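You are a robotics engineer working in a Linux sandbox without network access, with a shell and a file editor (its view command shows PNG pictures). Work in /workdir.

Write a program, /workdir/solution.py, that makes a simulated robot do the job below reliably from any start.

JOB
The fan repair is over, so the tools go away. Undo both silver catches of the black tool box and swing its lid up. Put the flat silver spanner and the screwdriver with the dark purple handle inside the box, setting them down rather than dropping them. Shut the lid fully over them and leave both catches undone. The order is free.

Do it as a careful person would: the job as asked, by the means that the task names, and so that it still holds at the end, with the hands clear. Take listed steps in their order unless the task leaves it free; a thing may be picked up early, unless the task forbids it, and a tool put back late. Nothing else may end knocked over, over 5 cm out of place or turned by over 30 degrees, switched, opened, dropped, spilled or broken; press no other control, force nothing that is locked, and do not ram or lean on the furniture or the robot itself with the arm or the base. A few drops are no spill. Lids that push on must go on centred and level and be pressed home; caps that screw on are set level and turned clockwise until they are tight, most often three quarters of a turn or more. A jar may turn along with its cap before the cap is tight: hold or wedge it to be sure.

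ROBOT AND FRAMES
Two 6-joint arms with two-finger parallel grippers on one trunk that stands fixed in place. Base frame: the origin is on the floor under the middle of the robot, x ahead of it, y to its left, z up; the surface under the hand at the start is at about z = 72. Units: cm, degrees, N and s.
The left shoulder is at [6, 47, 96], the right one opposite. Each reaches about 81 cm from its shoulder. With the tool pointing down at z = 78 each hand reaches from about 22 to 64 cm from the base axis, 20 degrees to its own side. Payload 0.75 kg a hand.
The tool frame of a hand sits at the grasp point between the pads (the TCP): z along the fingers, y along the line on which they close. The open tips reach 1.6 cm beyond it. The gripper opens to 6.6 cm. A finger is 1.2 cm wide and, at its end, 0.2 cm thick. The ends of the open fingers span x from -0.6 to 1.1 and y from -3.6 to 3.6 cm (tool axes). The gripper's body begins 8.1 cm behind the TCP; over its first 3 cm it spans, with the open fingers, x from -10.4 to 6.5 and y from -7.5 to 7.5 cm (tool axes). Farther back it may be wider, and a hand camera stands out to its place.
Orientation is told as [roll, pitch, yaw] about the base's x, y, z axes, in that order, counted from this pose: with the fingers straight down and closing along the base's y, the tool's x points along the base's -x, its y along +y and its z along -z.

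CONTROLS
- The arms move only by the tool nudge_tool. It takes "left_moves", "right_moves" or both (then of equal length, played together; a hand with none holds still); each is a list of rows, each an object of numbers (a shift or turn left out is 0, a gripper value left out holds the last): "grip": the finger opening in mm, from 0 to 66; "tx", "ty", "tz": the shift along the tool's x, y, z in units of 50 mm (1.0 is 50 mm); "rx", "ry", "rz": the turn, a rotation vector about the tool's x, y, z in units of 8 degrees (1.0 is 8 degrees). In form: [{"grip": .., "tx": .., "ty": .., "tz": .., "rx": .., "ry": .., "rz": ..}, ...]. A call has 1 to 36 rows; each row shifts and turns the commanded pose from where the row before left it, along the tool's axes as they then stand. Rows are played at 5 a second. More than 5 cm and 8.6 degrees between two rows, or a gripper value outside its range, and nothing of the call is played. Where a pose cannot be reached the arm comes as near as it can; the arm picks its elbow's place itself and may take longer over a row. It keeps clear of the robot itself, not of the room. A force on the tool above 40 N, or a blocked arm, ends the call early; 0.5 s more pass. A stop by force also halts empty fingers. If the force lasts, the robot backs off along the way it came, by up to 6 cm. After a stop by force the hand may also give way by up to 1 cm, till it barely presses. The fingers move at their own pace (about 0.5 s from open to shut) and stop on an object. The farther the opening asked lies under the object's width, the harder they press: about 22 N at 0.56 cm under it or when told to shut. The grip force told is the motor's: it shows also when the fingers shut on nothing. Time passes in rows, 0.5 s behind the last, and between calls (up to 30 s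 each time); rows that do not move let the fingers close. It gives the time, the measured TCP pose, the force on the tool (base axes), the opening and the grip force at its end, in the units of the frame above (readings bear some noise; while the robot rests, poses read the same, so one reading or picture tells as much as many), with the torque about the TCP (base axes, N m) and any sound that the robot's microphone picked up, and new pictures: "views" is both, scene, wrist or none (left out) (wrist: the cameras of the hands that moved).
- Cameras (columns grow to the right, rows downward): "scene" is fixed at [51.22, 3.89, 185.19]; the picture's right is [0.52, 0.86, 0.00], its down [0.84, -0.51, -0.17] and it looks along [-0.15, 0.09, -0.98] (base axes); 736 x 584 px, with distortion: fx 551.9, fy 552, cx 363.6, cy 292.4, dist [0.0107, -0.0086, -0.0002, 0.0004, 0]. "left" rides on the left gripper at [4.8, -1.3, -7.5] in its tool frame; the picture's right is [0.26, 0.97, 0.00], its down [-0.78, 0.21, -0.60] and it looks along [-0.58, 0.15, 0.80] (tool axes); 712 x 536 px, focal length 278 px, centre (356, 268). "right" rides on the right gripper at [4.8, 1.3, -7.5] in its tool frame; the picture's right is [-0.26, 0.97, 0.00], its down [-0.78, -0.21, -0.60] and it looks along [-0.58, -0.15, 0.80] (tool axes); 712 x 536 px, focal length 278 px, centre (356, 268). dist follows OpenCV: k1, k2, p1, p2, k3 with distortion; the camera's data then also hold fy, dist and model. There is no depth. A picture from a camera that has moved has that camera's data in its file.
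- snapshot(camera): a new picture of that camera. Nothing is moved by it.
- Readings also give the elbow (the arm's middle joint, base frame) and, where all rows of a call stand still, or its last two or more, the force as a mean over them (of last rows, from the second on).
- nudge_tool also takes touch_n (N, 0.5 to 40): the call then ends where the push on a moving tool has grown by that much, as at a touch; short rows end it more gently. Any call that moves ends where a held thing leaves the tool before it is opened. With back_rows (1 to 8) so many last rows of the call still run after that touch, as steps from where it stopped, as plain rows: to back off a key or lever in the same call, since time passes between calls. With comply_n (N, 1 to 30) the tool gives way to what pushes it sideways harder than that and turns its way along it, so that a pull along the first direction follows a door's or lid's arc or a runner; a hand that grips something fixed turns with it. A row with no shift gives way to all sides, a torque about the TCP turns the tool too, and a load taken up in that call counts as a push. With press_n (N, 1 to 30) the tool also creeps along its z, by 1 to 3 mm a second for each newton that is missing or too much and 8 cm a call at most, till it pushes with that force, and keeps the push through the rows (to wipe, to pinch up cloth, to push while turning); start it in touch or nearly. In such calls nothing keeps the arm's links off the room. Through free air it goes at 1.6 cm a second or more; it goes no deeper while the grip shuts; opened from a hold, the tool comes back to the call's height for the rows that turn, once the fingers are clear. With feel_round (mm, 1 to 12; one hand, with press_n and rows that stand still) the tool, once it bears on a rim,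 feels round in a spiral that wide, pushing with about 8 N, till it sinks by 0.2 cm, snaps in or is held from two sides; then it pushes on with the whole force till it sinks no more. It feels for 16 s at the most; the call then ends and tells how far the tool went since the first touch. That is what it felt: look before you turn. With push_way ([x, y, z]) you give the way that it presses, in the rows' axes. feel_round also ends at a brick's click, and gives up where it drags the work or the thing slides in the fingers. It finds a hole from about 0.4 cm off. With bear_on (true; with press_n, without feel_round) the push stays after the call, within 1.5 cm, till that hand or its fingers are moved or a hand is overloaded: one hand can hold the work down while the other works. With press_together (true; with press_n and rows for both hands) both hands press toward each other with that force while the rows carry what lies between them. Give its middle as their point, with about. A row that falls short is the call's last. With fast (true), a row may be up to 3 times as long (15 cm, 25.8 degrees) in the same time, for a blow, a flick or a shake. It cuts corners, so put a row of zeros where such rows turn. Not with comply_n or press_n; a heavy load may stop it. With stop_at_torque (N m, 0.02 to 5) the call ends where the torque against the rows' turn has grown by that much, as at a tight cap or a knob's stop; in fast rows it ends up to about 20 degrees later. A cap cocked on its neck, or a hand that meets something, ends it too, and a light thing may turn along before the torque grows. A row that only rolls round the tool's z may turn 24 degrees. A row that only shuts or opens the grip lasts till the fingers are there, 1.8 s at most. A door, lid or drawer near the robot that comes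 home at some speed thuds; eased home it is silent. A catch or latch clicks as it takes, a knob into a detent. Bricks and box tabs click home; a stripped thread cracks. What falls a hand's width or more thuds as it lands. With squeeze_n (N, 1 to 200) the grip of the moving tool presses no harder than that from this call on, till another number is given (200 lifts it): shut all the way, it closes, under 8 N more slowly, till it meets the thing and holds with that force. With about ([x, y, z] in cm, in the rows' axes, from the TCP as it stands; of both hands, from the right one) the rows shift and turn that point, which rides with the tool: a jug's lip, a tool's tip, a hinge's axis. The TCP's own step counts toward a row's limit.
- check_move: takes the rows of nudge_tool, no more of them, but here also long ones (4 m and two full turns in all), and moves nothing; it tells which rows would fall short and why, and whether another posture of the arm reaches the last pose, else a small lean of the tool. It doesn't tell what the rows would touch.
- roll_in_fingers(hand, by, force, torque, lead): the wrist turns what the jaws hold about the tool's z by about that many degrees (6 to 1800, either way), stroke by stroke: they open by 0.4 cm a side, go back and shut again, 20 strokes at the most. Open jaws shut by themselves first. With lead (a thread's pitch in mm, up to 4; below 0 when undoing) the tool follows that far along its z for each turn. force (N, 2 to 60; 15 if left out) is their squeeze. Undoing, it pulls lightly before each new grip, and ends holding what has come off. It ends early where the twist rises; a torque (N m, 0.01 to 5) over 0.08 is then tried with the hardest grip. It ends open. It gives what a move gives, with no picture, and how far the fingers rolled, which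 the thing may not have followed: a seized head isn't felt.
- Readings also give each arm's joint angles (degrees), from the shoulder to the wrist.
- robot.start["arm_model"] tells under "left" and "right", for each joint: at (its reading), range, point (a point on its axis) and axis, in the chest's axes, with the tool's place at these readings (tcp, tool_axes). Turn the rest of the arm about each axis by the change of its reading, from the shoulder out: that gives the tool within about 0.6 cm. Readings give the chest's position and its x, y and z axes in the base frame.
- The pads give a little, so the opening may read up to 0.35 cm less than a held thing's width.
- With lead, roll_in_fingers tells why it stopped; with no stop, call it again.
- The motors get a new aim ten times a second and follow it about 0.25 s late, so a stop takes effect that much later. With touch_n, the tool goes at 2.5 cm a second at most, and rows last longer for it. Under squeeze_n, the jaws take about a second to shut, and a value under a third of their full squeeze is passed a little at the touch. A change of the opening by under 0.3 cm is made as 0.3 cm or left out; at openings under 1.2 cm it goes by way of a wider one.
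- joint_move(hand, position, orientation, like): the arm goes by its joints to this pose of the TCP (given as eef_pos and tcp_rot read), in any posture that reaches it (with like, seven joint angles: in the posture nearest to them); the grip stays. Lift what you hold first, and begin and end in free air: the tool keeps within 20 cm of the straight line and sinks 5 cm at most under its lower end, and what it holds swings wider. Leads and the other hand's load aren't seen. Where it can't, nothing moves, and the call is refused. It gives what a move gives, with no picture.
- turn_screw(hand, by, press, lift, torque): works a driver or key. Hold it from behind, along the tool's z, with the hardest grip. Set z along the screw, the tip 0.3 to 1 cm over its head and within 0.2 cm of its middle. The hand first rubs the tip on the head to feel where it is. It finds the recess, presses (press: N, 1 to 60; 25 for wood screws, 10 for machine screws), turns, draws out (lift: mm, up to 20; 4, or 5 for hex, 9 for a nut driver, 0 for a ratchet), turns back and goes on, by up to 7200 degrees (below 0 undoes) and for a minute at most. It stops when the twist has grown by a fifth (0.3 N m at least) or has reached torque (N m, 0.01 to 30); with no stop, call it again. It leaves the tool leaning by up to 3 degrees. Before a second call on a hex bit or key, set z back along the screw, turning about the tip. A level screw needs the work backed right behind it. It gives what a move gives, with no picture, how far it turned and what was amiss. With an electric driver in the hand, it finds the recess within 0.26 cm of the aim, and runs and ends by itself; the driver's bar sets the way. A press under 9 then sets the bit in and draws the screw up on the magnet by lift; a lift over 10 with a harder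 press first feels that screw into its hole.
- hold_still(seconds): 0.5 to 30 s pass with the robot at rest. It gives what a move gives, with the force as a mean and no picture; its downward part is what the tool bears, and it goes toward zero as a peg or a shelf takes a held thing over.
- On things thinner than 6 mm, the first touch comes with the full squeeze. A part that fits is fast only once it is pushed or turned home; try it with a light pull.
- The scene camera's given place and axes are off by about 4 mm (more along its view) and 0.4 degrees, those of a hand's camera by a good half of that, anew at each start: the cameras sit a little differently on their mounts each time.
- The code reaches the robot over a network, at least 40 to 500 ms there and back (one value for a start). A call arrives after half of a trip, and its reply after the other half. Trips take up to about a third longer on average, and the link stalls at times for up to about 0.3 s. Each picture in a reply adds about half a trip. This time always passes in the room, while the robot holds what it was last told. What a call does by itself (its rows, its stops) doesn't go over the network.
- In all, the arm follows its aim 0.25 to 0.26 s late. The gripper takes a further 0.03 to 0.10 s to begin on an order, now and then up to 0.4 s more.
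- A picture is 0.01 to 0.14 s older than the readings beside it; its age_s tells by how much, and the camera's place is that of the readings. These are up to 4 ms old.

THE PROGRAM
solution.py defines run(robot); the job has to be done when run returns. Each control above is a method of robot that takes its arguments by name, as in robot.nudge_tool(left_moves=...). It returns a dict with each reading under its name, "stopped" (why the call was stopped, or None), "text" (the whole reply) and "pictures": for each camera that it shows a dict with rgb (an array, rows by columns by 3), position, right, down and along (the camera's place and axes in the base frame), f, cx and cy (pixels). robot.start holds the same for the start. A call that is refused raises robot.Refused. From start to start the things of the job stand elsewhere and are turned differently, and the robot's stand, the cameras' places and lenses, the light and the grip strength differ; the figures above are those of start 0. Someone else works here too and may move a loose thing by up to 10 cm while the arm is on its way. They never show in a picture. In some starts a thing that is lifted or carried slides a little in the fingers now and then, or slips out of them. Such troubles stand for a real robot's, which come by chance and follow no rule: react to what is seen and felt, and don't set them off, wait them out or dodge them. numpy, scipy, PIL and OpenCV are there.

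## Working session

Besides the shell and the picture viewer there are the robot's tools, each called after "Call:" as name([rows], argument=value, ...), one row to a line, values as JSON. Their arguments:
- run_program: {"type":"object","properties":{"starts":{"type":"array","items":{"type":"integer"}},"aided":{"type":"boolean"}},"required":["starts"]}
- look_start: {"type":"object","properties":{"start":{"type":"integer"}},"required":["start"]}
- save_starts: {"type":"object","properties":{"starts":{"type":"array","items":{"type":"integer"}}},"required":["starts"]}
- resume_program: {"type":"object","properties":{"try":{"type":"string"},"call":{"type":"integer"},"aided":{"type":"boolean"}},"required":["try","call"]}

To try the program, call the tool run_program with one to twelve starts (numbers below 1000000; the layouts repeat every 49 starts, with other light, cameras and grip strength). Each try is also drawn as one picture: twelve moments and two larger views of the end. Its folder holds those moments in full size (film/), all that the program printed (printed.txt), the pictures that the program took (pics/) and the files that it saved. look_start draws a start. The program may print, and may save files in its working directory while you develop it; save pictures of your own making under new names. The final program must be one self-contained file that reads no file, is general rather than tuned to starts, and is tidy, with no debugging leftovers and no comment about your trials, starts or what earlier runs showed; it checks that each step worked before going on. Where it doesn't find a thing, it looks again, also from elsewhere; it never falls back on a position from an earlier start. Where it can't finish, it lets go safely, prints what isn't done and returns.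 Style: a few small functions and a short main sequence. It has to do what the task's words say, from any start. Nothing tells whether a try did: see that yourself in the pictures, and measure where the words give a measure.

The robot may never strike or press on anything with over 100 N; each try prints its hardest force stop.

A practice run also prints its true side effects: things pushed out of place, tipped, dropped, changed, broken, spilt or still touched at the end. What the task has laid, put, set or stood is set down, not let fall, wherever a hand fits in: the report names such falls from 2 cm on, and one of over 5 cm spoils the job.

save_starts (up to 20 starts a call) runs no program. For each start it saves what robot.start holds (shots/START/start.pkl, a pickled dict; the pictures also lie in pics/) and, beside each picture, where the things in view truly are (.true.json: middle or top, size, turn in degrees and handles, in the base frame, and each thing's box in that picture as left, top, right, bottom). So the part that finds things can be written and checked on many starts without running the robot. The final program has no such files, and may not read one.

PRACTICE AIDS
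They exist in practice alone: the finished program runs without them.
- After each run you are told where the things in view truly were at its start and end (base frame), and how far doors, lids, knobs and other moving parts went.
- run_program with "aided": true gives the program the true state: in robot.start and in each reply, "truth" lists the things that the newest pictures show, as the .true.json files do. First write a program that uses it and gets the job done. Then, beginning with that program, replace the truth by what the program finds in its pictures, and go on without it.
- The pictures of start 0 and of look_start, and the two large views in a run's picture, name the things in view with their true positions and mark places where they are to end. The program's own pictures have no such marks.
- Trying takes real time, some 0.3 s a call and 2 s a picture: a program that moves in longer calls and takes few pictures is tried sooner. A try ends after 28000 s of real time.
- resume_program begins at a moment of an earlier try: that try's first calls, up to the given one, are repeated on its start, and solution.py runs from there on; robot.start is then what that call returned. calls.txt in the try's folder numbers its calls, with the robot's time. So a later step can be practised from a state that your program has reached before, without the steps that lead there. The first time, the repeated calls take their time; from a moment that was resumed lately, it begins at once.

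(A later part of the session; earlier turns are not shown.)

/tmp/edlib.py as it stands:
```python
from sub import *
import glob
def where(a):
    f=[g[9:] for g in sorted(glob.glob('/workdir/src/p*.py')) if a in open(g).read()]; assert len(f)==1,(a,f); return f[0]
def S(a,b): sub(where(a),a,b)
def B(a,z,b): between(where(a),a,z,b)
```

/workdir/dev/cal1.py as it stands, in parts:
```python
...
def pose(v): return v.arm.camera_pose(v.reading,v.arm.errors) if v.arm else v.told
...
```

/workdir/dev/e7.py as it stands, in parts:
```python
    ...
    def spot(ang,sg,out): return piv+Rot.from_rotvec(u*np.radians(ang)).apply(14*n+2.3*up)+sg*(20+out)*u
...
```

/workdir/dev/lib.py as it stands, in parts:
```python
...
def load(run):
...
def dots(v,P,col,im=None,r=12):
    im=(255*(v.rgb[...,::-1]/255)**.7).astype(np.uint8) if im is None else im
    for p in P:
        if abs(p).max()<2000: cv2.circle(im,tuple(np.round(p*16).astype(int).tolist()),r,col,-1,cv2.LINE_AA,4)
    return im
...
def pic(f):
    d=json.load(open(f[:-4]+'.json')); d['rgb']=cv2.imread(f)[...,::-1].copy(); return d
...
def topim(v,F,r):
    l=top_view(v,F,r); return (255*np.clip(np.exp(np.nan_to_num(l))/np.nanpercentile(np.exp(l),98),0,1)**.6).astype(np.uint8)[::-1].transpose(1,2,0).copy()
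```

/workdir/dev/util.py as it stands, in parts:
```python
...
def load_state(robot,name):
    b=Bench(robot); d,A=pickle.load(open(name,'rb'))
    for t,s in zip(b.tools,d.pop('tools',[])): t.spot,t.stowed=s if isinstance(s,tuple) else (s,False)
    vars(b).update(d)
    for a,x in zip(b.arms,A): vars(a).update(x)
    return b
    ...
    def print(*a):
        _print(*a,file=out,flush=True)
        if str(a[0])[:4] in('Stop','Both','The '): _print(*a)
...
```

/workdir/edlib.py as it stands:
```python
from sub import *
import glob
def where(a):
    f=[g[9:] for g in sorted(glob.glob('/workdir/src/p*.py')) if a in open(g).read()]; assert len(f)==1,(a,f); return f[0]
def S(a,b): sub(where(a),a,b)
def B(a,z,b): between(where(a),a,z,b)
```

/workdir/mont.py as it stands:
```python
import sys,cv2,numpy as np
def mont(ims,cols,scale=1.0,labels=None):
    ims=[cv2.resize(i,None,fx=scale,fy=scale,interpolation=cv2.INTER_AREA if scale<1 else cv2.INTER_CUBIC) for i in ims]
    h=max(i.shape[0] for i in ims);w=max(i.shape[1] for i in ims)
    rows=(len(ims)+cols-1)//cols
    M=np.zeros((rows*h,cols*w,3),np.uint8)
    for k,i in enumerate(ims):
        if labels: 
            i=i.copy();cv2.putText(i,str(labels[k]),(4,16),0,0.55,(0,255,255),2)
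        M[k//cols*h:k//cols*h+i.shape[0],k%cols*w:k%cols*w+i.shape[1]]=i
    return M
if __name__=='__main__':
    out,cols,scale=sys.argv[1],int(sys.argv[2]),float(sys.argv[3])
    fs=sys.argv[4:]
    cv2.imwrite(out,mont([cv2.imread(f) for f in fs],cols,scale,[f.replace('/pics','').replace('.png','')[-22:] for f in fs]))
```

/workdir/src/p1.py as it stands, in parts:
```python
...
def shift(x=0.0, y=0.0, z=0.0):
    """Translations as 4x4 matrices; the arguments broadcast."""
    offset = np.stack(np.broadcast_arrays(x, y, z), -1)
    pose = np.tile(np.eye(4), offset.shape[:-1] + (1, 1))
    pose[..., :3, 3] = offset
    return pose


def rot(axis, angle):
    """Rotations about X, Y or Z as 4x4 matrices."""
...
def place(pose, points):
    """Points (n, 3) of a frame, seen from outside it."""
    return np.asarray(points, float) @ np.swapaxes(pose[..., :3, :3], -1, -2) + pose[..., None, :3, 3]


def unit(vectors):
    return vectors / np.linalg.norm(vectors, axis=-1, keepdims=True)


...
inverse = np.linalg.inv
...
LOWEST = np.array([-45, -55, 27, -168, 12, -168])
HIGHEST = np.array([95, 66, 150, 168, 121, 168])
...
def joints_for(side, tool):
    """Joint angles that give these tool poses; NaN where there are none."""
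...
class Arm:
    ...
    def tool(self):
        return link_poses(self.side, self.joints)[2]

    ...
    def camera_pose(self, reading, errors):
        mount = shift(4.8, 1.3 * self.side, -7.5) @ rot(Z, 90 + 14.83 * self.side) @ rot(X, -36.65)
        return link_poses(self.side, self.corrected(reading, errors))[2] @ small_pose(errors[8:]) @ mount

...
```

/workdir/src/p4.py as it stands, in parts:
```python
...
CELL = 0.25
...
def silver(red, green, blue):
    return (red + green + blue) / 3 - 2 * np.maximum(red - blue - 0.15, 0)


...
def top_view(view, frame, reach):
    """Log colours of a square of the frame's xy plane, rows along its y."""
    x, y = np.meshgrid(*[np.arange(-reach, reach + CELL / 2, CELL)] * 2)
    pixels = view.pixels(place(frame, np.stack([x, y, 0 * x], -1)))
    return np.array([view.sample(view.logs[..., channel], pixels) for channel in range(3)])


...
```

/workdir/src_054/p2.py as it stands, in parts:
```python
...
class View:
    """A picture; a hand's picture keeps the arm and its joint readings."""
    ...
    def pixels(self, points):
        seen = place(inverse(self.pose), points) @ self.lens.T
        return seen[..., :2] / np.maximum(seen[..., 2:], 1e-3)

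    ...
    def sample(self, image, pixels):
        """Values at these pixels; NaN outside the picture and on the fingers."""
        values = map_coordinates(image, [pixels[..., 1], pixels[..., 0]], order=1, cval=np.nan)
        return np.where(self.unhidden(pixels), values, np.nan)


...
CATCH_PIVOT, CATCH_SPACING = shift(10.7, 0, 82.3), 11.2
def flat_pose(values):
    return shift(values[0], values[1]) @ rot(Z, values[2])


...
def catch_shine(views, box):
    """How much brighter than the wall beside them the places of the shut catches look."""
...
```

View /workdir/v/m.png

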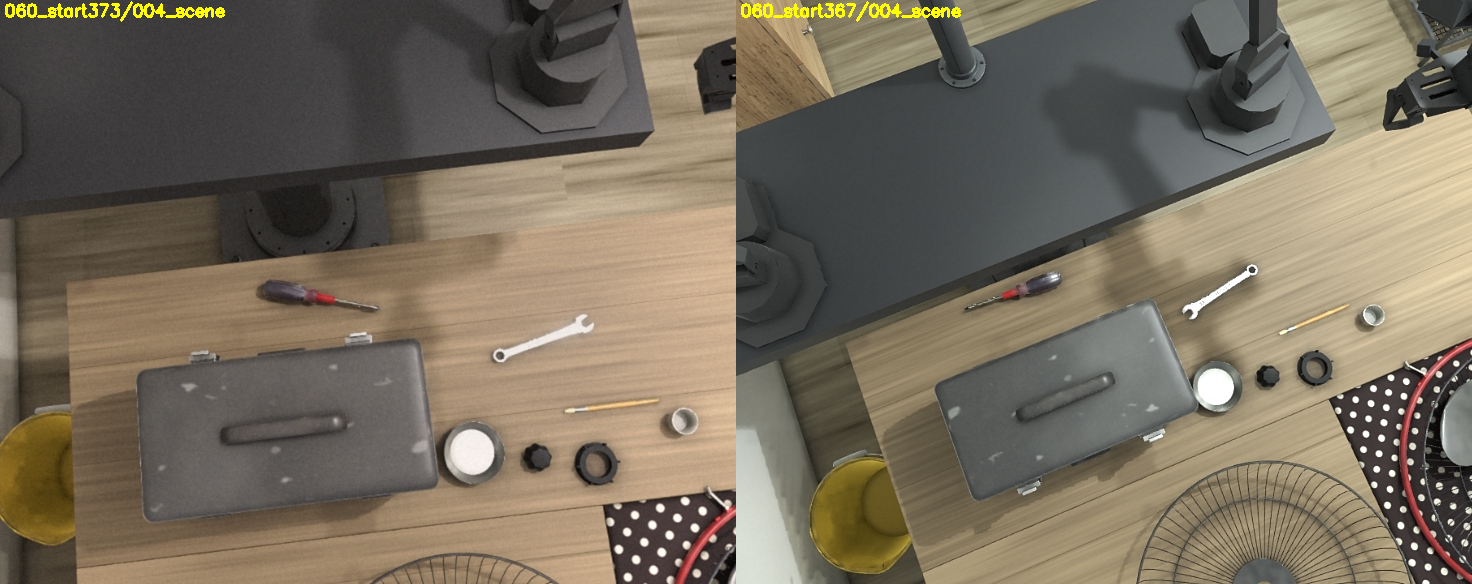

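```bash
cd /workdir; cat dev/lib.py dev/util.py dev/e20.py; ls shots | tr '\n' ' '; ls runs/*/views.pkl | wc -l; ls runs | wc -l; head -30 runs/060_start367/calls.txt | cut -c1-200; cat runs/060_start367/pics/005_left.json
```

```text
import sys,time,json,glob,os
sys.path.insert(0,'/workdir')
exec(''.join(open(f).read() for f in sorted(glob.glob('/workdir/src/p*.py')))+open('/workdir/dev/util.py').read())
from mont import mont
def load(run):
    b,log=pickle.load(open(run+'/log.pkl','rb'))
    class R: start={'left_joint angles':[0]*7,'right_joint angles':[0]*7}
    arms={h:Arm(R,h) for h in('left','right')}; V=[]
    for l in log:
        a=arms.get(l['h'])
        if l.get('close'): continue
        if a: a.reply={a.hand+'_joint angles':np.insert(l['q'],2,0)}
        V.append(View(l['pic'],a))
    return b,list(arms.values()),V
def shot(n):
    s=pickle.load(open(f'/workdir/shots/{n}/start.pkl','rb')); th={t['name']:t for t in json.load(open(f'/workdir/shots/{n}/pics/000_scene.true.json'))['things']}
    return s,th
def dots(v,P,col,im=None,r=12):
    im=(255*(v.rgb[...,::-1]/255)**.7).astype(np.uint8) if im is None else im
    for p in P:
        if abs(p).max()<2000: cv2.circle(im,tuple(np.round(p*16).astype(int).tolist()),r,col,-1,cv2.LINE_AA,4)
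    return im
def tri(P,i,a,j,b):
    a=turned(P[i],a); b=turned(P[j],b); d=P[j,:3,3]-P[i,:3,3]
    n=np.cross(a,b); t=(np.cross(d,b)*n).sum(1)/(n*n).sum(1); return P[i,:3,3]+a*t[:,None],np.linalg.norm(n,axis=1)
def pic(f):
    d=json.load(open(f[:-4]+'.json')); d['rgb']=cv2.imread(f)[...,::-1].copy(); return d
def st(f): return pickle.load(open(f,'rb'))[0]
def sview(f,s):
    v=View(pic(f)); v.pose=s['scene_pose']; return v
class FakeArm:
    def __bool__(s): return True
def views_of(run):
    out=[]
    for d in pickle.load(open(f'/workdir/runs/{run}/views.pkl','rb')):
        v=View.__new__(View); v.rgb,v.lens,v.pose=d['rgb'],d['lens'],d['pose']; v.arm=FakeArm() if d['hand'] else None; v.d=d
        v.logs=np.log(cv2.GaussianBlur(v.rgb.astype(np.float32),(0,0),0.7)+4); v.warmth,v.light=v.logs[...,0]-v.logs[...,2],v.logs.mean(-1); out.append(v)
    return out
def overlay(v,b,lid,k=2):
    B=flat_pose(b); P=outline(place(inverse(B),v.pose[None,:3,3])[0],lid,24)[0]; px=v.pixels(place(B,P)); lo=np.maximum(px.min(0)-20,0).astype(int); hi=(px.max(0)+20).astype(int)
    im=cv2.resize(dots(v,[],0)[lo[1]:hi[1],lo[0]:hi[0]],None,fx=k,fy=k,interpolation=cv2.INTER_CUBIC)
    return dots(v,(px-lo+.5)*k-.5,(0,255,0),im,12)
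def topim(v,F,r):
    l=top_view(v,F,r); return (255*np.clip(np.exp(np.nan_to_num(l))/np.nanpercentile(np.exp(l),98),0,1)**.6).astype(np.uint8)[::-1].transpose(1,2,0).copy()

import pickle
np.set_printoptions(precision=2, suppress=True, linewidth=190)
def truth(r): return {x['name']:x for x in r['truth']}
def true_box(th):
    l,r,p=[np.array(th[k]['pivot']) for k in ('left tool box catch','right tool box catch','tool box lid')]
    c=((l+r)/2+p)/2; a=(l-r)[:2]; n=((l+r)/2-p)[:2]
    return np.array([c[0],c[1],np.degrees(np.angle(complex(*n)+complex(*a)*1j))])
def save_state(b,name):
    pickle.dump(({k:([(t.spot,t.stowed) for t in v] if k=='tools' else v) for k,v in vars(b).items() if k not in('robot','arms')},[{k:({kk:vv for kk,vv in v.items() if kk not in('pictures','truth')} if k=='reply' else v) for k,v in vars(a).items() if k!='robot'} for a in b.arms]),open(name+'.pkl','wb'))
    print('saved',name,'t',max(a.reply['t'] for a in b.arms))
def load_state(robot,name):
    b=Bench(robot); d,A=pickle.load(open(name,'rb'))
    for t,s in zip(b.tools,d.pop('tools',[])): t.spot,t.stowed=s if isinstance(s,tuple) else (s,False)
    vars(b).update(d)
    for a,x in zip(b.arms,A): vars(a).update(x)
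    return b
def state(r):
    if 'truth' not in r: return ''
    th=truth(r); return ' '.join([f"{k[:5] if 'catch' in k else 'lid'} {v['now']}" for k,v in th.items() if 'now' in v]+[f"{k[-5:]} {v['centre']} {v['yaw']} t{v['tilt']}" for k,v in th.items() if k in('tool box','spanner','cross-head screwdriver')])
def show(b,arm,tag,goal=None):
    B=inverse(flat_pose(b.box)); r=arm.reply
    tip=(B@arm.tool@PAD)[:3,3]; e='' if goal is None else tip-(B@link_poses(arm.side,goal)[2]@PAD)[:3,3]
    print(tag,arm.hand[0],'t',r['t'],'tip',tip,'err',e,'F',B[:3,:3]@r[arm.hand+'_force'],'gap',arm.gap,state(r),arm.heard,r['stopped'] or '')
def short(r):
    if 'truth' not in r: return ''
    th=truth(r); o=[f"{k[:1] if 'catch' in k else 'lid'} {v['now']}" for k,v in th.items() if 'now' in v and 'tool box' in k]
    return ' '.join(o+[f"{k[-3:]} {v['centre']} {v['yaw']} t{v['tilt']}" for k,v in th.items() if k in('tool box',)])
def tools_state(r):
    if 'truth' not in r: return ''
    return ' '.join(f"{k[-3:]} {v['centre']} {v['yaw']} t{v['tilt']}" for k,v in truth(r).items() if k in('spanner','cross-head screwdriver'))
LOG=[]; LAST={}
def logview(tag,b,v): 
    if v: LOG.append(dict(tag=tag,box=b.box,lid=b.lid,rgb=v.rgb,lens=v.lens,pose=v.pose,hand=v.arm and v.arm.hand,spots=[t.spot for t in b.tools])); pickle.dump(LOG,open('views.pkl','wb'))
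_print=print
def trace():
    global print
    out=open('trace.txt','w')
    def print(*a):
        _print(*a,file=out,flush=True)
        if str(a[0])[:4] in('Stop','Both','The '): _print(*a)
    import sys,time
    global find_tool, next_carry, hand_view, calibrate
    cal=calibrate
    def calibrate(arms,views,*a):
        r=cal(arms,views,*a); print('cal',len(views),r,[x.errors[:6].round(1) for x in arms]); return r
    play=Arm.play; look=Bench.look; ft=find_tool; nc=next_carry; hv=hand_view
    def p(self,points,free,**o):
        h=len(self.heard); g=self.gap; ok=play(self,points,free,**o); r=self.reply; who=sys._getframe(2).f_code.co_name
        for k,v in (truth(r) if 'truth' in r else {}).items():
            if 'centre' in v and 'box ' not in k:
                c=np.array(v['centre']); held=k in('spanner','cross-head screwdriver') and (g<4.6 or self.gap<4.6) and np.linalg.norm(c-self.tool[:3,3])<12
                if k in LAST and not held and np.linalg.norm(c-LAST[k])>(3 if k=='tool box' else 1.5): print('MOVED',k,LAST[k],c,who,r['t'])
                LAST[k]=c
        if 'out of reach' in r['text']: print('SHORT',who,r['t'],len(points),[l[60:170] for l in r['text'].splitlines() if 'out of reach' in l])
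        if not ok: print('TEXT',[l for l in r['text'].splitlines() if 'row' in l or '_force' in l and l.startswith(self.hand)],self.joints.round())
        if not free or not ok or len(self.heard)>h or (who!='settle' and abs(points[:,6]).max()==0 and abs(g-self.gap)>0.3):
            e=(self.tool@PAD)[:3,3]-(link_poses(self.side,points[-1,:6])[2]@PAD)[:3,3]
            print('  ',who,self.hand[0],r['t'],'err',e.round(1),'gap',self.gap,tools_state(r) if who in('take_up','set_down','come_down','travel') else short(r),self.heard[h:],'' if ok else 'NOT OK %s'%r['stopped'])
        return ok
    def l(self):
        o=self.box,self.lid; v=look(self)
        if corner_shift(o[0],self.box)>0.4 or o[1]!=self.lid: print(' look',self.box,self.lid,[round(float(find_box(v,s,self.box,3,6)[1]),2) for s in(SHUT,OPEN)])
        if self.lid==OPEN: logview('look',self,v)
        return v
    def f(view,tool,*a):
        s=ft(view,tool,*a); print(' find',tool.name[:3],view.arm and view.arm.hand[0],s[0] if s[0] is None else s[0].round(1),round(float(s[1]),2)); return s
    def n(b,tool,view):
        t=time.time(); r=nc(b,tool,view); s=r[0]<np.inf and r[1] or None
        print(' next' if r[2] or b.lid else ' wait',tool.name[:3],round(float(r[0]),1),s and '%s %s %d -> %s %d %d'%(s[0].hand[0],s[1],s[2],s[3][:3,3].round(1),angle_of(s[3][1,0],s[3][0,0]),s[4]),'%.0fs'%(time.time()-t)); return r
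    def h(b,*a):
        v=hv(b,*a); logview('hand',b,v); return v
    Arm.play=p; Bench.look=l; find_tool=f; next_carry=n; hand_view=h
    def wrap(i,name,step):
        def g(b):
            step(b); save_state(b,'s%d'%i); print('==',name,b.box)
        return name,g
    STEPS[:]=[wrap(i,*x) for i,x in enumerate(STEPS)]
def resume(robot,path):
    global Bench
    b=load_state(robot,path); B=Bench; i=int(path[-5]); del STEPS[:i+1]; Bench=lambda robot:b; _run(robot)
_run=run
def run(robot):
    trace(); _run(robot)
0 1 10 11 12 13 14 15 16 17 18 19 2 20 21 22 23 24 25 26 27 28 29 3 30 31 32 33 34 35 36 37 38 39 4 5 6 7 8 9 160
218
1 4.7 s nudge_tool
2 7.1 s nudge_tool
3 7.5 s snapshot
4 12.7 s nudge_tool
5 16.9 s nudge_tool
6 20.9 s nudge_tool
7 24.9 s nudge_tool
8 30.8 s nudge_tool
9 36.0 s nudge_tool
10 42.8 s nudge_tool
11 47.2 s nudge_tool
12 50.8 s nudge_tool
13 55.2 s nudge_tool
14 61.5 s nudge_tool
15 65.8 s nudge_tool
16 68.6 s nudge_tool
17 72.0 s nudge_tool
18 76.8 s nudge_tool
19 80.2 s nudge_tool
20 85.0 s nudge_tool
21 88.4 s nudge_tool
22 92.4 s nudge_tool
23 100.2 s nudge_tool
24 106.7 s nudge_tool
25 112.5 s nudge_tool
26 118.7 s nudge_tool
27 119.0 s snapshot
28 119.7 s snapshot
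29 123.7 s snapshot
30 124.8 s snapshot
{"position": [32.42, 29.59, 110.01], "right": [0.6849, 0.476, -0.5517], "down": [0.606, 0.0484, 0.794], "along": [0.4047, -0.8781, -0.2552], "f": 278.1, "cx": 356.0, "cy": 268.0, "age_s": 0.042}
```

```bash
cd /workdir; cat > dev/t60.py <<'EOF'
exec(open('/workdir/dev/lib.py').read())
class R: start=pickle.load(open('/workdir/shots/0/start.pkl','rb'))
def survey_views(run):
    b=load_state(R,run+'/s0.pkl'); V=[]; fs=sorted(glob.glob(run+'/pics/*.png'),key=lambda f:int(os.path.basename(f).split('_')[0])); sc=None
    for f in fs:
        n,h=os.path.basename(f)[:-4].split('_')
        if n=='000': continue
        if h=='scene':
            if len(V)>5: sc=View(pic(f)); sc.pose=b.scene_pose; break
            continue
        a=b.arms[h=='right']; v=View(pic(f)); mount=shift(4.8,1.3*a.side,-7.5)@rot(Z,90+14.83*a.side)@rot(X,-36.65)
        told=v.told.copy(); told[:3,:3]=Rotation.from_matrix(told[:3,:3]).as_matrix()
        lo,hi=LOWEST.copy(),HIGHEST.copy(); LOWEST[:]-=20; HIGHEST[:]+=11
        q=joints_for(a.side,told@inverse(mount)); LOWEST[:],HIGHEST[:]=lo,hi
        if np.isnan(q).any(): continue
        v.arm=a; v.pose=a.camera_pose(q,a.errors); V.append(v)
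    return b,V,sc
if __name__=='__main__':
    run='runs/060_start367'
    b,V,sc=survey_views(run); print(len(V),b.box)
    for flip in (0,180):
        box=b.box+(0,0,flip); out=[]
        for view,y in itertools.product(V,(-CATCH_SPACING,CATCH_SPACING)):
            spots=place(flat_pose(box),[(11.7,y,84),(10.5,y/2,83),(10.5,y*1.5,83)])
            if unit(view.pose[:3,3]-spots[0])@flat_pose(box)[:3,0]>0.35:
                l=view.sample(view.light,view.pixels(spots)); out.append((l[0]-l[1:].max()).round(2))
        print(flip,catch_shine(V,box),np.array(out))
    ims=[]
    for v in V:
        P=v.pixels(place(flat_pose(b.box),[(s*x,y*k,z) for s in(1,-1) for y in (-11.2,11.2) for x,k,z in((11.7,1,84),(10.5,.5,83),(10.5,1.5,83))]))
        im=dots(v,P[:6],(0,255,0),None,40); dots(v,P[6:],(0,0,255),im,40); ims.append(cv2.resize(im,None,fx=.5,fy=.5))
    ims+= [0*ims[0]]*(20-len(ims))
    cv2.imwrite('v/m.png',np.vstack([np.hstack(ims[i:i+5]) for i in range(0,20,5)]))
EOF
python dev/t60.py
```

```text
20 [ 44.17  -4.45 180.05]
0 0.20441842079162598 [0.36  nan  nan  nan  nan  nan 0.2   nan]
180 0.0 []
```

View /workdir/v/m.png

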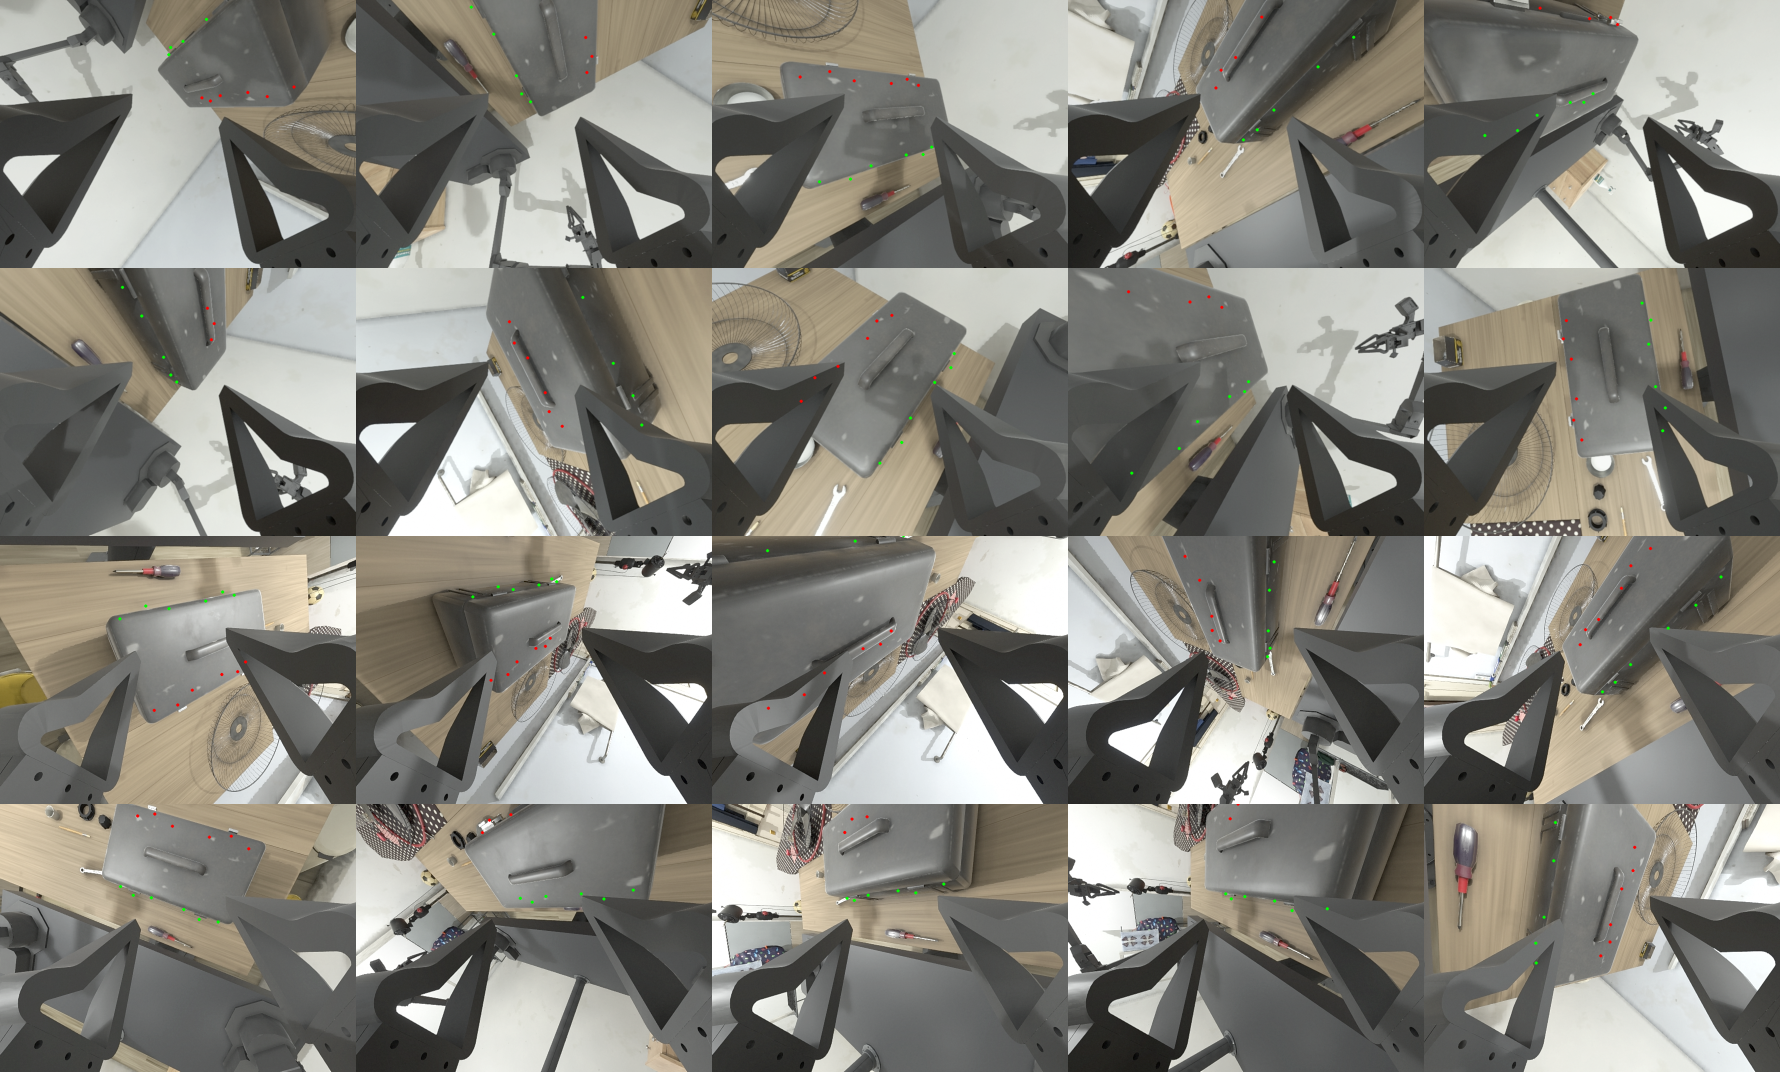

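```bash
cd /workdir; cat > dev/t61.py <<'EOF'
src=open('/workdir/dev/t60.py').read().split("if __name__")[0]; exec(src)
def score(views,box,p,lim,dy):
    out=[]
    for view,y in itertools.product(views,(-CATCH_SPACING,CATCH_SPACING)):
        spots=place(flat_pose(box),[(p[0],y+o,p[1]) for o in (0,-dy,dy)])
        if unit(view.pose[:3,3]-spots[0])@flat_pose(box)[:3,0]>lim:
            l=view.sample(silver(*np.moveaxis(view.logs,-1,0)) if not hasattr(view,'sv') else view.sv,view.pixels(spots)); out.append(l[0]-l[1:].max())
    return np.array(out)
res={}
runs=[r for r in sorted(glob.glob('runs/*')) if os.path.exists(r+'/s0.pkl')][int(sys.argv[1])::2]
for run in runs:
    try: b,V,sc=survey_views(run)
    except Exception as e: print(run,e); continue
    if len(V)<8 or sc is None: continue
    V.append(sc)
    for v in V: v.sv=silver(*np.moveaxis(v.logs,-1,0))
    n=int(run.split('start')[1].split('_')[0]); box=b.box+(0,0,180*(n==367))
    d={}
    for p in ((11.2,86),(11.5,86),(11.5,85),(11.7,84),(11.8,85.5)):
        for lim in (-.3,-.1):
            for dy in (4,):
                d[p,lim,dy]=[score(V,box+(0,0,f),p,lim,dy) for f in (0,180)]
    d['old']=catch_shine(V[:-1],box if np.cos(np.radians(box[2]))<0 else box+(0,0,180)); d['box']=box; res[run]=d
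pickle.dump(res,open(f'/tmp/t61_{sys.argv[1]}.pkl','wb'))
EOF
(python dev/t61.py 0 & python dev/t61.py 1; wait) 2>&1 | tail; python - <<'EOF'
import pickle,numpy as np
r={}
for i in (0,1): r.update(pickle.load(open(f'/tmp/t61_{i}.pkl','rb')))
print(len(r))
for k in [k for k in next(iter(r.values())) if k not in('old','box')]:
    for name,f in (('mean',lambda a:np.nanmean(np.r_[0,np.clip(a,-.2,.8)])),('sum',lambda a:np.nansum(np.clip(a,-.2,.8))),('med',lambda a:np.nanmedian(np.r_[0,a]))):
        F=np.array([[f(a) for a in d[k]] for d in r.values()]); m=F[:,0]-F[:,1]
        print(k,name,'margin min %.2f p5 %.2f med %.2f'%(m.min(),np.percentile(m,5),np.median(m)),'front min %.2f back max %.2f'%(F[:,0].min(),F[:,1].max()),list(r)[m.argmin()])
EOF
```

```text
runs/025_start12 Ran out of input
runs/025_start5 Ran out of input
runs/025_start3 Ran out of input
157
((11.2, 86), -0.3, 4) mean margin min 0.18 p5 0.30 med 0.60 front min 0.24 back max 0.15 runs/033_start16
((11.2, 86), -0.3, 4) sum margin min -0.21 p5 1.61 med 11.16 front min 1.37 back max 2.16 runs/033_start16
((11.2, 86), -0.3, 4) med margin min 0.07 p5 0.35 med 0.97 front min 0.02 back max 0.03 runs/033_start16
((11.2, 86), -0.1, 4) mean margin min 0.07 p5 0.27 med 0.62 front min 0.20 back max 0.21 runs/033_start16
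((11.2, 86), -0.1, 4) sum margin min -2.08 p5 0.41 med 9.61 front min 0.60 back max 2.68 runs/033_start16
((11.2, 86), -0.1, 4) med margin min 0.00 p5 0.43 med 1.02 front min 0.00 back max 0.11 runs/033_start16
((11.5, 86), -0.3, 4) mean margin min 0.17 p5 0.31 med 0.57 front min 0.27 back max 0.15 runs/033_start16
((11.5, 86), -0.3, 4) sum margin min -0.40 p5 1.15 med 10.18 front min 1.57 back max 2.38 runs/033_start16
((11.5, 86), -0.3, 4) med margin min 0.06 p5 0.33 med 0.94 front min 0.00 back max 0.06 runs/047_start114
((11.5, 86), -0.1, 4) mean margin min -0.03 p5 0.22 med 0.58 front min 0.13 back max 0.19 runs/052_start171
((11.5, 86), -0.1, 4) sum margin min -2.08 p5 -0.10 med 8.72 front min 0.39 back max 2.82 runs/052_start171
((11.5, 86), -0.1, 4) med margin min -0.10 p5 0.25 med 1.00 front min 0.00 back max 0.14 runs/033_start16
((11.5, 85), -0.3, 4) mean margin min 0.11 p5 0.20 med 0.35 front min 0.12 back max 0.19 runs/026_start2
((11.5, 85), -0.3, 4) sum margin min 1.04 p5 2.41 med 4.97 front min 0.74 back max 0.96 runs/060_start349
((11.5, 85), -0.3, 4) med margin min -0.07 p5 0.04 med 0.30 front min -0.17 back max 0.03 runs/046_start73
((11.5, 85), -0.1, 4) mean margin min -0.01 p5 0.12 med 0.31 front min -0.01 back max 0.20 runs/033_start16
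((11.5, 85), -0.1, 4) sum margin min -0.05 p5 1.13 med 3.49 front min -0.04 back max 1.40 runs/033_start16
((11.5, 85), -0.1, 4) med margin min -0.12 p5 0.01 med 0.26 front min -0.17 back max 0.04 runs/046_start73
((11.7, 84), -0.3, 4) mean margin min 0.03 p5 0.10 med 0.23 front min -0.01 back max 0.09 runs/032_start14
((11.7, 84), -0.3, 4) sum margin min 0.18 p5 1.56 med 3.56 front min -0.10 back max 0.55 runs/048_start115
((11.7, 84), -0.3, 4) med margin min -0.40 p5 0.01 med 0.11 front min -0.52 back max 0.02 runs/046_start73
((11.7, 84), -0.1, 4) mean margin min -0.09 p5 -0.01 med 0.20 front min -0.15 back max 0.15 runs/032_start14
((11.7, 84), -0.1, 4) sum margin min -0.80 p5 0.57 med 2.28 front min -1.08 back max 0.59 runs/048_start115
((11.7, 84), -0.1, 4) med margin min -1.04 p5 -0.07 med 0.12 front min -1.26 back max 0.00 runs/052_start171
((11.8, 85.5), -0.3, 4) mean margin min 0.05 p5 0.14 med 0.30 front min 0.02 back max 0.18 runs/047_start110
((11.8, 85.5), -0.3, 4) sum margin min 0.62 p5 1.38 med 4.10 front min 0.15 back max 1.20 runs/048_start110
((11.8, 85.5), -0.3, 4) med margin min -0.06 p5 0.02 med 0.22 front min -0.08 back max 0.05 runs/039_start30
((11.8, 85.5), -0.1, 4) mean margin min -0.13 p5 0.03 med 0.26 front min -0.13 back max 0.15 runs/052_start153
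((11.8, 85.5), -0.1, 4) sum margin min -0.76 p5 0.41 med 2.89 front min -0.47 back max 1.52 runs/026_start12
((11.8, 85.5), -0.1, 4) med margin min -0.74 p5 -0.08 med 0.19 front min -0.86 back max 0.05 runs/033_start16
```

```bash
cd /workdir; sed -i 's/for p in ((11.2,86).*/for p in ((11.2,86),(11.2,86.4),(11.4,86.4),(11.0,86.4)):/; s/for lim in (-.3,-.1)/for lim in (-.3,-.45,-.6)/' dev/t61.py; (python dev/t61.py 0 & python dev/t61.py 1; wait) 2>&1 | tail -1; python - <<'EOF'
import pickle,numpy as np
r={}
for i in (0,1): r.update(pickle.load(open(f'/tmp/t61_{i}.pkl','rb')))
print(len(r))
for k in [k for k in next(iter(r.values())) if k not in('old','box')]:
    for name,f in (('mean',lambda a:np.nanmean(np.r_[0,np.clip(a,-.2,.8)])),('raw',lambda a:np.nanmean(np.r_[0,a]))):
        F=np.array([[f(a) for a in d[k]] for d in r.values()]); m=F[:,0]-F[:,1]; n=np.array([np.isfinite(d[k][0]).sum() for d in r.values()])
        print(k,name,'margin min %.2f p5 %.2f med %.2f'%(m.min(),np.percentile(m,5),np.median(m)),'front min %.2f back max %.2f'%(F[:,0].min(),F[:,1].max()),'n',n.min(),list(r)[m.argmin()], '367: %.2f'%m[list(r).index('runs/060_start367')])
EOF
```

```text
runs/025_start3 Ran out of input
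157
((11.2, 86), -0.3, 4) mean margin min 0.18 p5 0.30 med 0.60 front min 0.24 back max 0.15 n 3 runs/033_start16 367: 0.27
((11.2, 86), -0.3, 4) raw margin min 0.24 p5 0.38 med 0.91 front min 0.23 back max 0.15 n 3 runs/036_start24 367: 0.24
((11.2, 86), -0.45, 4) mean margin min 0.08 p5 0.17 med 0.56 front min 0.12 back max 0.09 n 4 runs/033_start16 367: 0.13
((11.2, 86), -0.45, 4) raw margin min 0.09 p5 0.23 med 0.82 front min 0.10 back max 0.09 n 4 runs/036_start24 367: 0.12
((11.2, 86), -0.6, 4) mean margin min 0.02 p5 0.09 med 0.52 front min 0.07 back max 0.08 n 6 runs/033_start16 367: 0.08
((11.2, 86), -0.6, 4) raw margin min 0.03 p5 0.16 med 0.76 front min 0.06 back max 0.06 n 6 runs/036_start24 367: 0.07
((11.2, 86.4), -0.3, 4) mean margin min 0.21 p5 0.34 med 0.59 front min 0.24 back max 0.16 n 3 runs/046_start73 367: 0.35
((11.2, 86.4), -0.3, 4) raw margin min 0.16 p5 0.41 med 0.82 front min 0.05 back max 0.24 n 3 runs/059_start314 367: 0.32
((11.2, 86.4), -0.45, 4) mean margin min 0.13 p5 0.25 med 0.53 front min 0.14 back max 0.08 n 4 runs/033_start16 367: 0.22
((11.2, 86.4), -0.45, 4) raw margin min 0.17 p5 0.33 med 0.70 front min 0.06 back max 0.10 n 4 runs/059_start314 367: 0.21
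((11.2, 86.4), -0.6, 4) mean margin min 0.07 p5 0.16 med 0.50 front min 0.07 back max 0.04 n 6 runs/033_start16 367: 0.15
((11.2, 86.4), -0.6, 4) raw margin min 0.10 p5 0.23 med 0.67 front min 0.03 back max 0.06 n 6 runs/046_start73 367: 0.15
((11.4, 86.4), -0.3, 4) mean margin min 0.17 p5 0.37 med 0.63 front min 0.26 back max 0.17 n 3 runs/033_start16 367: 0.46
((11.4, 86.4), -0.3, 4) raw margin min 0.37 p5 0.50 med 0.93 front min 0.30 back max 0.20 n 3 runs/033_start16 367: 0.59
((11.4, 86.4), -0.45, 4) mean margin min 0.07 p5 0.31 med 0.59 front min 0.14 back max 0.10 n 4 runs/033_start16 367: 0.32
((11.4, 86.4), -0.45, 4) raw margin min 0.25 p5 0.40 med 0.83 front min 0.17 back max 0.10 n 4 runs/033_start16 367: 0.40
((11.4, 86.4), -0.6, 4) mean margin min 0.01 p5 0.20 med 0.55 front min 0.09 back max 0.08 n 6 runs/033_start16 367: 0.22
((11.4, 86.4), -0.6, 4) raw margin min 0.18 p5 0.28 med 0.78 front min 0.10 back max 0.04 n 6 runs/033_start16 367: 0.26
((11.0, 86.4), -0.3, 4) mean margin min 0.15 p5 0.25 med 0.49 front min 0.17 back max 0.17 n 3 runs/056_start43 367: 0.29
((11.0, 86.4), -0.3, 4) raw margin min 0.08 p5 0.26 med 0.65 front min -0.01 back max 0.26 n 3 runs/059_start314 367: 0.24
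((11.0, 86.4), -0.45, 4) mean margin min 0.13 p5 0.20 med 0.42 front min 0.09 back max 0.06 n 4 runs/052_start171 367: 0.16
((11.0, 86.4), -0.45, 4) raw margin min 0.10 p5 0.24 med 0.58 front min 0.00 back max 0.13 n 4 runs/052_start171 367: 0.15
((11.0, 86.4), -0.6, 4) mean margin min 0.08 p5 0.14 med 0.38 front min 0.04 back max 0.04 n 6 runs/052_start171 367: 0.11
((11.0, 86.4), -0.6, 4) raw margin min 0.08 p5 0.16 med 0.50 front min -0.00 back max 0.08 n 6 runs/052_start171 367: 0.11
```

```bash
cd /workdir; cat > /tmp/ed.py <<'EOF'
from edlib import *
B('def catch_shine(views, box):','# ---------------------------------------------------------------- calibration','''def catch_shine(views, box):
    """How much more silver the places of the shut catches' tabs look than the places on both sides of them."""
    shines = [0.0]
    for view, y in itertools.product(views, (-CATCH_SPACING, CATCH_SPACING)):
        spots = place(flat_pose(box), [(11.4, y + aside, 86.4) for aside in (0, -4, 4)])
        if unit(view.pose[:3, 3] - spots[0]) @ flat_pose(box)[:3, X] > -0.3:
            shine = silver(*(view.sample(view.logs[..., channel], view.pixels(spots)) for channel in range(3)))
            shines.append(shine[0] - shine[1:].max())
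    return np.nanmean(shines)


''')
S('''            box[2] -= 180 * (catch_shine(views, box) < 0.25)
''','''            box = max(box, box - (0, 0, 180), key=lambda box: catch_shine(views + [scene], box))
''')
EOF
PYTHONPATH=/workdir python /tmp/ed.py; sed -n '/^def catch_shine/,/^ARM_SIG/p' src/p2.py
cat > dev/t62.py <<'EOF'
exec(open('/workdir/dev/lib.py').read())
class R: start=pickle.load(open('/workdir/shots/0/start.pkl','rb'))
def first_scene(run):
    b=load_state(R,run+'/s0.pkl'); fs=sorted(glob.glob(run+'/pics/*.png'),key=lambda f:int(os.path.basename(f).split('_')[0])); k=0
    for f in fs:
        n,h=os.path.basename(f)[:-4].split('_')
        if n=='000': continue
        if h=='scene':
            if k>5: sc=View(pic(f)); sc.pose=b.scene_pose; return b,sc
        else: k+=1
def cands(view,tool,ws,near=(45,0),reach=66):
    logs = top_view(view, shift(*near[:2], tool.level + tool.height), reach)
    m=silver(*logs); m=np.fmax(m,np.nanmedian(m)); middle=reach/CELL; out=[np.zeros(m.shape,np.float32) for w in ws]
    for heading in range(0,180,3):
        turn = cv2.getRotationMatrix2D((middle, middle), heading, 1)
        t=cv2.warpAffine(m, turn, m.shape, borderMode=cv2.BORDER_REPLICATE)
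        mean=cv2.blur(t,(19,5)); sides=np.maximum(*(np.roll(mean, round(side * (0.75 + 1.7) / CELL), 0) for side in (-1, 1))); r=np.maximum(mean-sides,0)
        s=np.prod([np.roll(r,-round((x+2.25)/CELL),1) for x in (-6.9,-2.4,2.1)],0)**(1/3)
        e=np.maximum(np.roll(r,round(12.5/CELL),1),np.roll(r,-round(12.5/CELL),1))
        for o,w in zip(out,ws): np.maximum(o,cv2.warpAffine(np.float32(s-w*e),turn,m.shape,flags=cv2.WARP_INVERSE_MAP|cv2.INTER_NEAREST),o)
    x,y=np.meshgrid(*[np.arange(-reach, reach + CELL / 2, CELL)] * 2); x=x+near[0]; ok=(17<x)&(x<70)&(-56<y)&(y<62)
    return [o*ok for o in out],x,y
res=[]
runs=[r for r in sorted(glob.glob('runs/*')) if os.path.exists(r+'/s1.pkl')][int(sys.argv[1])::2]
for run in runs:
    try: b,sc=first_scene(run); spot=load_state(R,run+'/s1.pkl').tools[0].spot
    except Exception as e: continue
    if spot is None: continue
    if '373' in run: spot=(46.7,40.9)
    maps,x,y=cands(sc,b.tools[0],(0,.5,1)); near=np.hypot(x-spot[0],y-spot[1]); row=[]
    for o in maps:
        f=np.where(near>9,o,0); i=np.unravel_index(f.argmax(),f.shape); row.append((o[near<2].max(),f.max(),x[i],y[i]))
    res.append((run,row))
pickle.dump(res,open(f'/tmp/t62_{sys.argv[1]}.pkl','wb'))
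EOF
time (python dev/t62.py 0 & python dev/t62.py 1; wait) 2>&1 | tail -3; python - <<'EOF'
import pickle,numpy as np
np.set_printoptions(precision=2,suppress=True,linewidth=200)
r=sum((pickle.load(open(f'/tmp/t62_{i}.pkl','rb')) for i in (0,1)),[])
A=np.array([x[1] for x in r]); print(A.shape)
for k in range(3):
    print('w',k/2)
    for i in np.argsort(A[:,k,0]-A[:,k,1])[:9]: print('  ',r[i][0],A[i].ravel())
    print('  true min',np.sort(A[:,k,0])[:6],'false max',np.sort(A[:,k,1])[-10:])
EOF
```

```text
def catch_shine(views, box):
    """How much more silver the places of the shut catches' tabs look than the places on both sides of them."""
    shines = [0.0]
    for view, y in itertools.product(views, (-CATCH_SPACING, CATCH_SPACING)):
        spots = place(flat_pose(box), [(11.4, y + aside, 86.4) for aside in (0, -4, 4)])
        if unit(view.pose[:3, 3] - spots[0]) @ flat_pose(box)[:3, X] > -0.3:
            shine = silver(*(view.sample(view.logs[..., channel], view.pixels(spots)) for channel in range(3)))
            shines.append(shine[0] - shine[1:].max())
    return np.nanmean(shines)


# ---------------------------------------------------------------- calibration

ARM_SIGMAS = np.r_[1, 0.6, 0.6, 4, 1.5, 2, 0.04, 0.1, [0.25] * 3, [0.3] * 3]
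(157, 3, 4)
w 0.0
   runs/026_start2 [ 0.04  1.05 30.   30.    0.04  1.05 30.   30.    0.04  1.05 30.   30.  ]
   runs/026_start5 [ 0.02  1.03 38.25 31.5   0.02  1.03 38.25 31.5   0.02  1.03 38.25 31.5 ]
   runs/026_start3 [ 0.12  1.02 30.5  31.75  0.11  1.02 30.5  31.75  0.11  1.02 30.5  31.75]
   runs/026_start12 [ 0.3   0.93 26.25 27.    0.3   0.93 26.25 27.    0.3   0.92 26.25 27.  ]
   runs/060_start373 [  0.7    0.71  34.25 -45.75   0.7    0.66  34.   -45.5    0.7    0.66  34.   -45.5 ]
   runs/060_start355 [ 0.35  0.23 20.75 43.5   0.34  0.23 27.5   3.25  0.34  0.23 27.5   3.25]
   runs/036_start11 [ 0.56  0.3  36.5   5.25  0.56  0.29 36.5   6.    0.56  0.29 36.5   6.  ]
   runs/057_start43 [ 0.61  0.33 62.25 26.    0.61  0.31 62.25 26.    0.6   0.31 62.25 26.  ]
   runs/056_start43 [ 0.62  0.32 62.   26.    0.61  0.32 61.75 26.25  0.6   0.32 61.75 26.25]
  true min [0.02 0.04 0.12 0.3  0.35 0.56] false max [0.4  0.43 0.49 0.49 0.59 0.71 0.93 1.02 1.03 1.05]
w 0.5
   runs/026_start2 [ 0.04  1.05 30.   30.    0.04  1.05 30.   30.    0.04  1.05 30.   30.  ]
   runs/026_start5 [ 0.02  1.03 38.25 31.5   0.02  1.03 38.25 31.5   0.02  1.03 38.25 31.5 ]
   runs/026_start3 [ 0.12  1.02 30.5  31.75  0.11  1.02 30.5  31.75  0.11  1.02 30.5  31.75]
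   runs/026_start12 [ 0.3   0.93 26.25 27.    0.3   0.93 26.25 27.    0.3   0.92 26.25 27.  ]
   runs/060_start373 [  0.7    0.71  34.25 -45.75   0.7    0.66  34.   -45.5    0.7    0.66  34.   -45.5 ]
   runs/060_start355 [ 0.35  0.23 20.75 43.5   0.34  0.23 27.5   3.25  0.34  0.23 27.5   3.25]
   runs/036_start11 [ 0.56  0.3  36.5   5.25  0.56  0.29 36.5   6.    0.56  0.29 36.5   6.  ]
   runs/056_start43 [ 0.62  0.32 62.   26.    0.61  0.32 61.75 26.25  0.6   0.32 61.75 26.25]
   runs/057_start43 [ 0.61  0.33 62.25 26.    0.61  0.31 62.25 26.    0.6   0.31 62.25 26.  ]
  true min [0.02 0.04 0.11 0.3  0.34 0.56] false max [0.4  0.42 0.49 0.49 0.59 0.66 0.93 1.02 1.03 1.05]
w 1.0
   runs/026_start2 [ 0.04  1.05 30.   30.    0.04  1.05 30.   30.    0.04  1.05 30.   30.  ]
   runs/026_start5 [ 0.02  1.03 38.25 31.5   0.02  1.03 38.25 31.5   0.02  1.03 38.25 31.5 ]
   runs/026_start3 [ 0.12  1.02 30.5  31.75  0.11  1.02 30.5  31.75  0.11  1.02 30.5  31.75]
   runs/026_start12 [ 0.3   0.93 26.25 27.    0.3   0.93 26.25 27.    0.3   0.92 26.25 27.  ]
   runs/060_start373 [  0.7    0.71  34.25 -45.75   0.7    0.66  34.   -45.5    0.7    0.66  34.   -45.5 ]
   runs/060_start355 [ 0.35  0.23 20.75 43.5   0.34  0.23 27.5   3.25  0.34  0.23 27.5   3.25]
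   runs/036_start11 [ 0.56  0.3  36.5   5.25  0.56  0.29 36.5   6.    0.56  0.29 36.5   6.  ]
   runs/057_start43 [ 0.61  0.33 62.25 26.    0.61  0.31 62.25 26.    0.6   0.31 62.25 26.  ]
   runs/056_start43 [ 0.62  0.32 62.   26.    0.61  0.32 61.75 26.25  0.6   0.32 61.75 26.25]
  true min [0.02 0.04 0.11 0.3  0.34 0.56] false max [0.4  0.42 0.49 0.49 0.59 0.66 0.92 1.02 1.03 1.05]
real	0m35.720s
user	1m9.518s
sys	0m0.671s
```

```bash
cd /workdir; cat > /tmp/a.py <<'EOF'
exec(open('/workdir/dev/t62.py').read().split('res=[]')[0])
r=sum((pickle.load(open(f'/tmp/t62_{i}.pkl','rb')) for i in (0,1)),[]); r=[x for x in r if '026_' not in x[0]]
r.sort(key=lambda x:-x[1][0][1]); ims=[]
for run,row in r[:12]:
    b,sc=first_scene(run); print(run,np.array(row[0]))
    ims.append(cv2.resize(topim(sc,shift(row[0][2],row[0][3],72.4),18),None,fx=2,fy=2))
cv2.imwrite('v/m.png',np.vstack([np.hstack(ims[i:i+6]) for i in (0,6)]))
EOF
python /tmp/a.py
```

```text
runs/060_start373 [  0.7    0.71  34.25 -45.75]
runs/059_start341 [ 1.    0.59 18.   47.5 ]
runs/047_start51 [  1.15   0.49  51.   -55.75]
runs/038_start22 [  1.05   0.49  36.5  -54.  ]
runs/038_start23 [ 0.85  0.43 20.5  31.  ]
runs/049_start117 [  0.94   0.4   37.5  -51.5 ]
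runs/039_start38 [  0.97   0.39  54.25 -52.  ]
runs/037_start15 [ 0.91  0.39 57.5  16.  ]
runs/048_start117 [  0.95   0.39  37.25 -51.25]
runs/059_start315 [  0.72   0.39  34.75 -50.75]
runs/046_start70 [ 0.79  0.38 61.5  26.  ]
runs/059_start338 [ 1.18  0.37 50.5  29.5 ]
```

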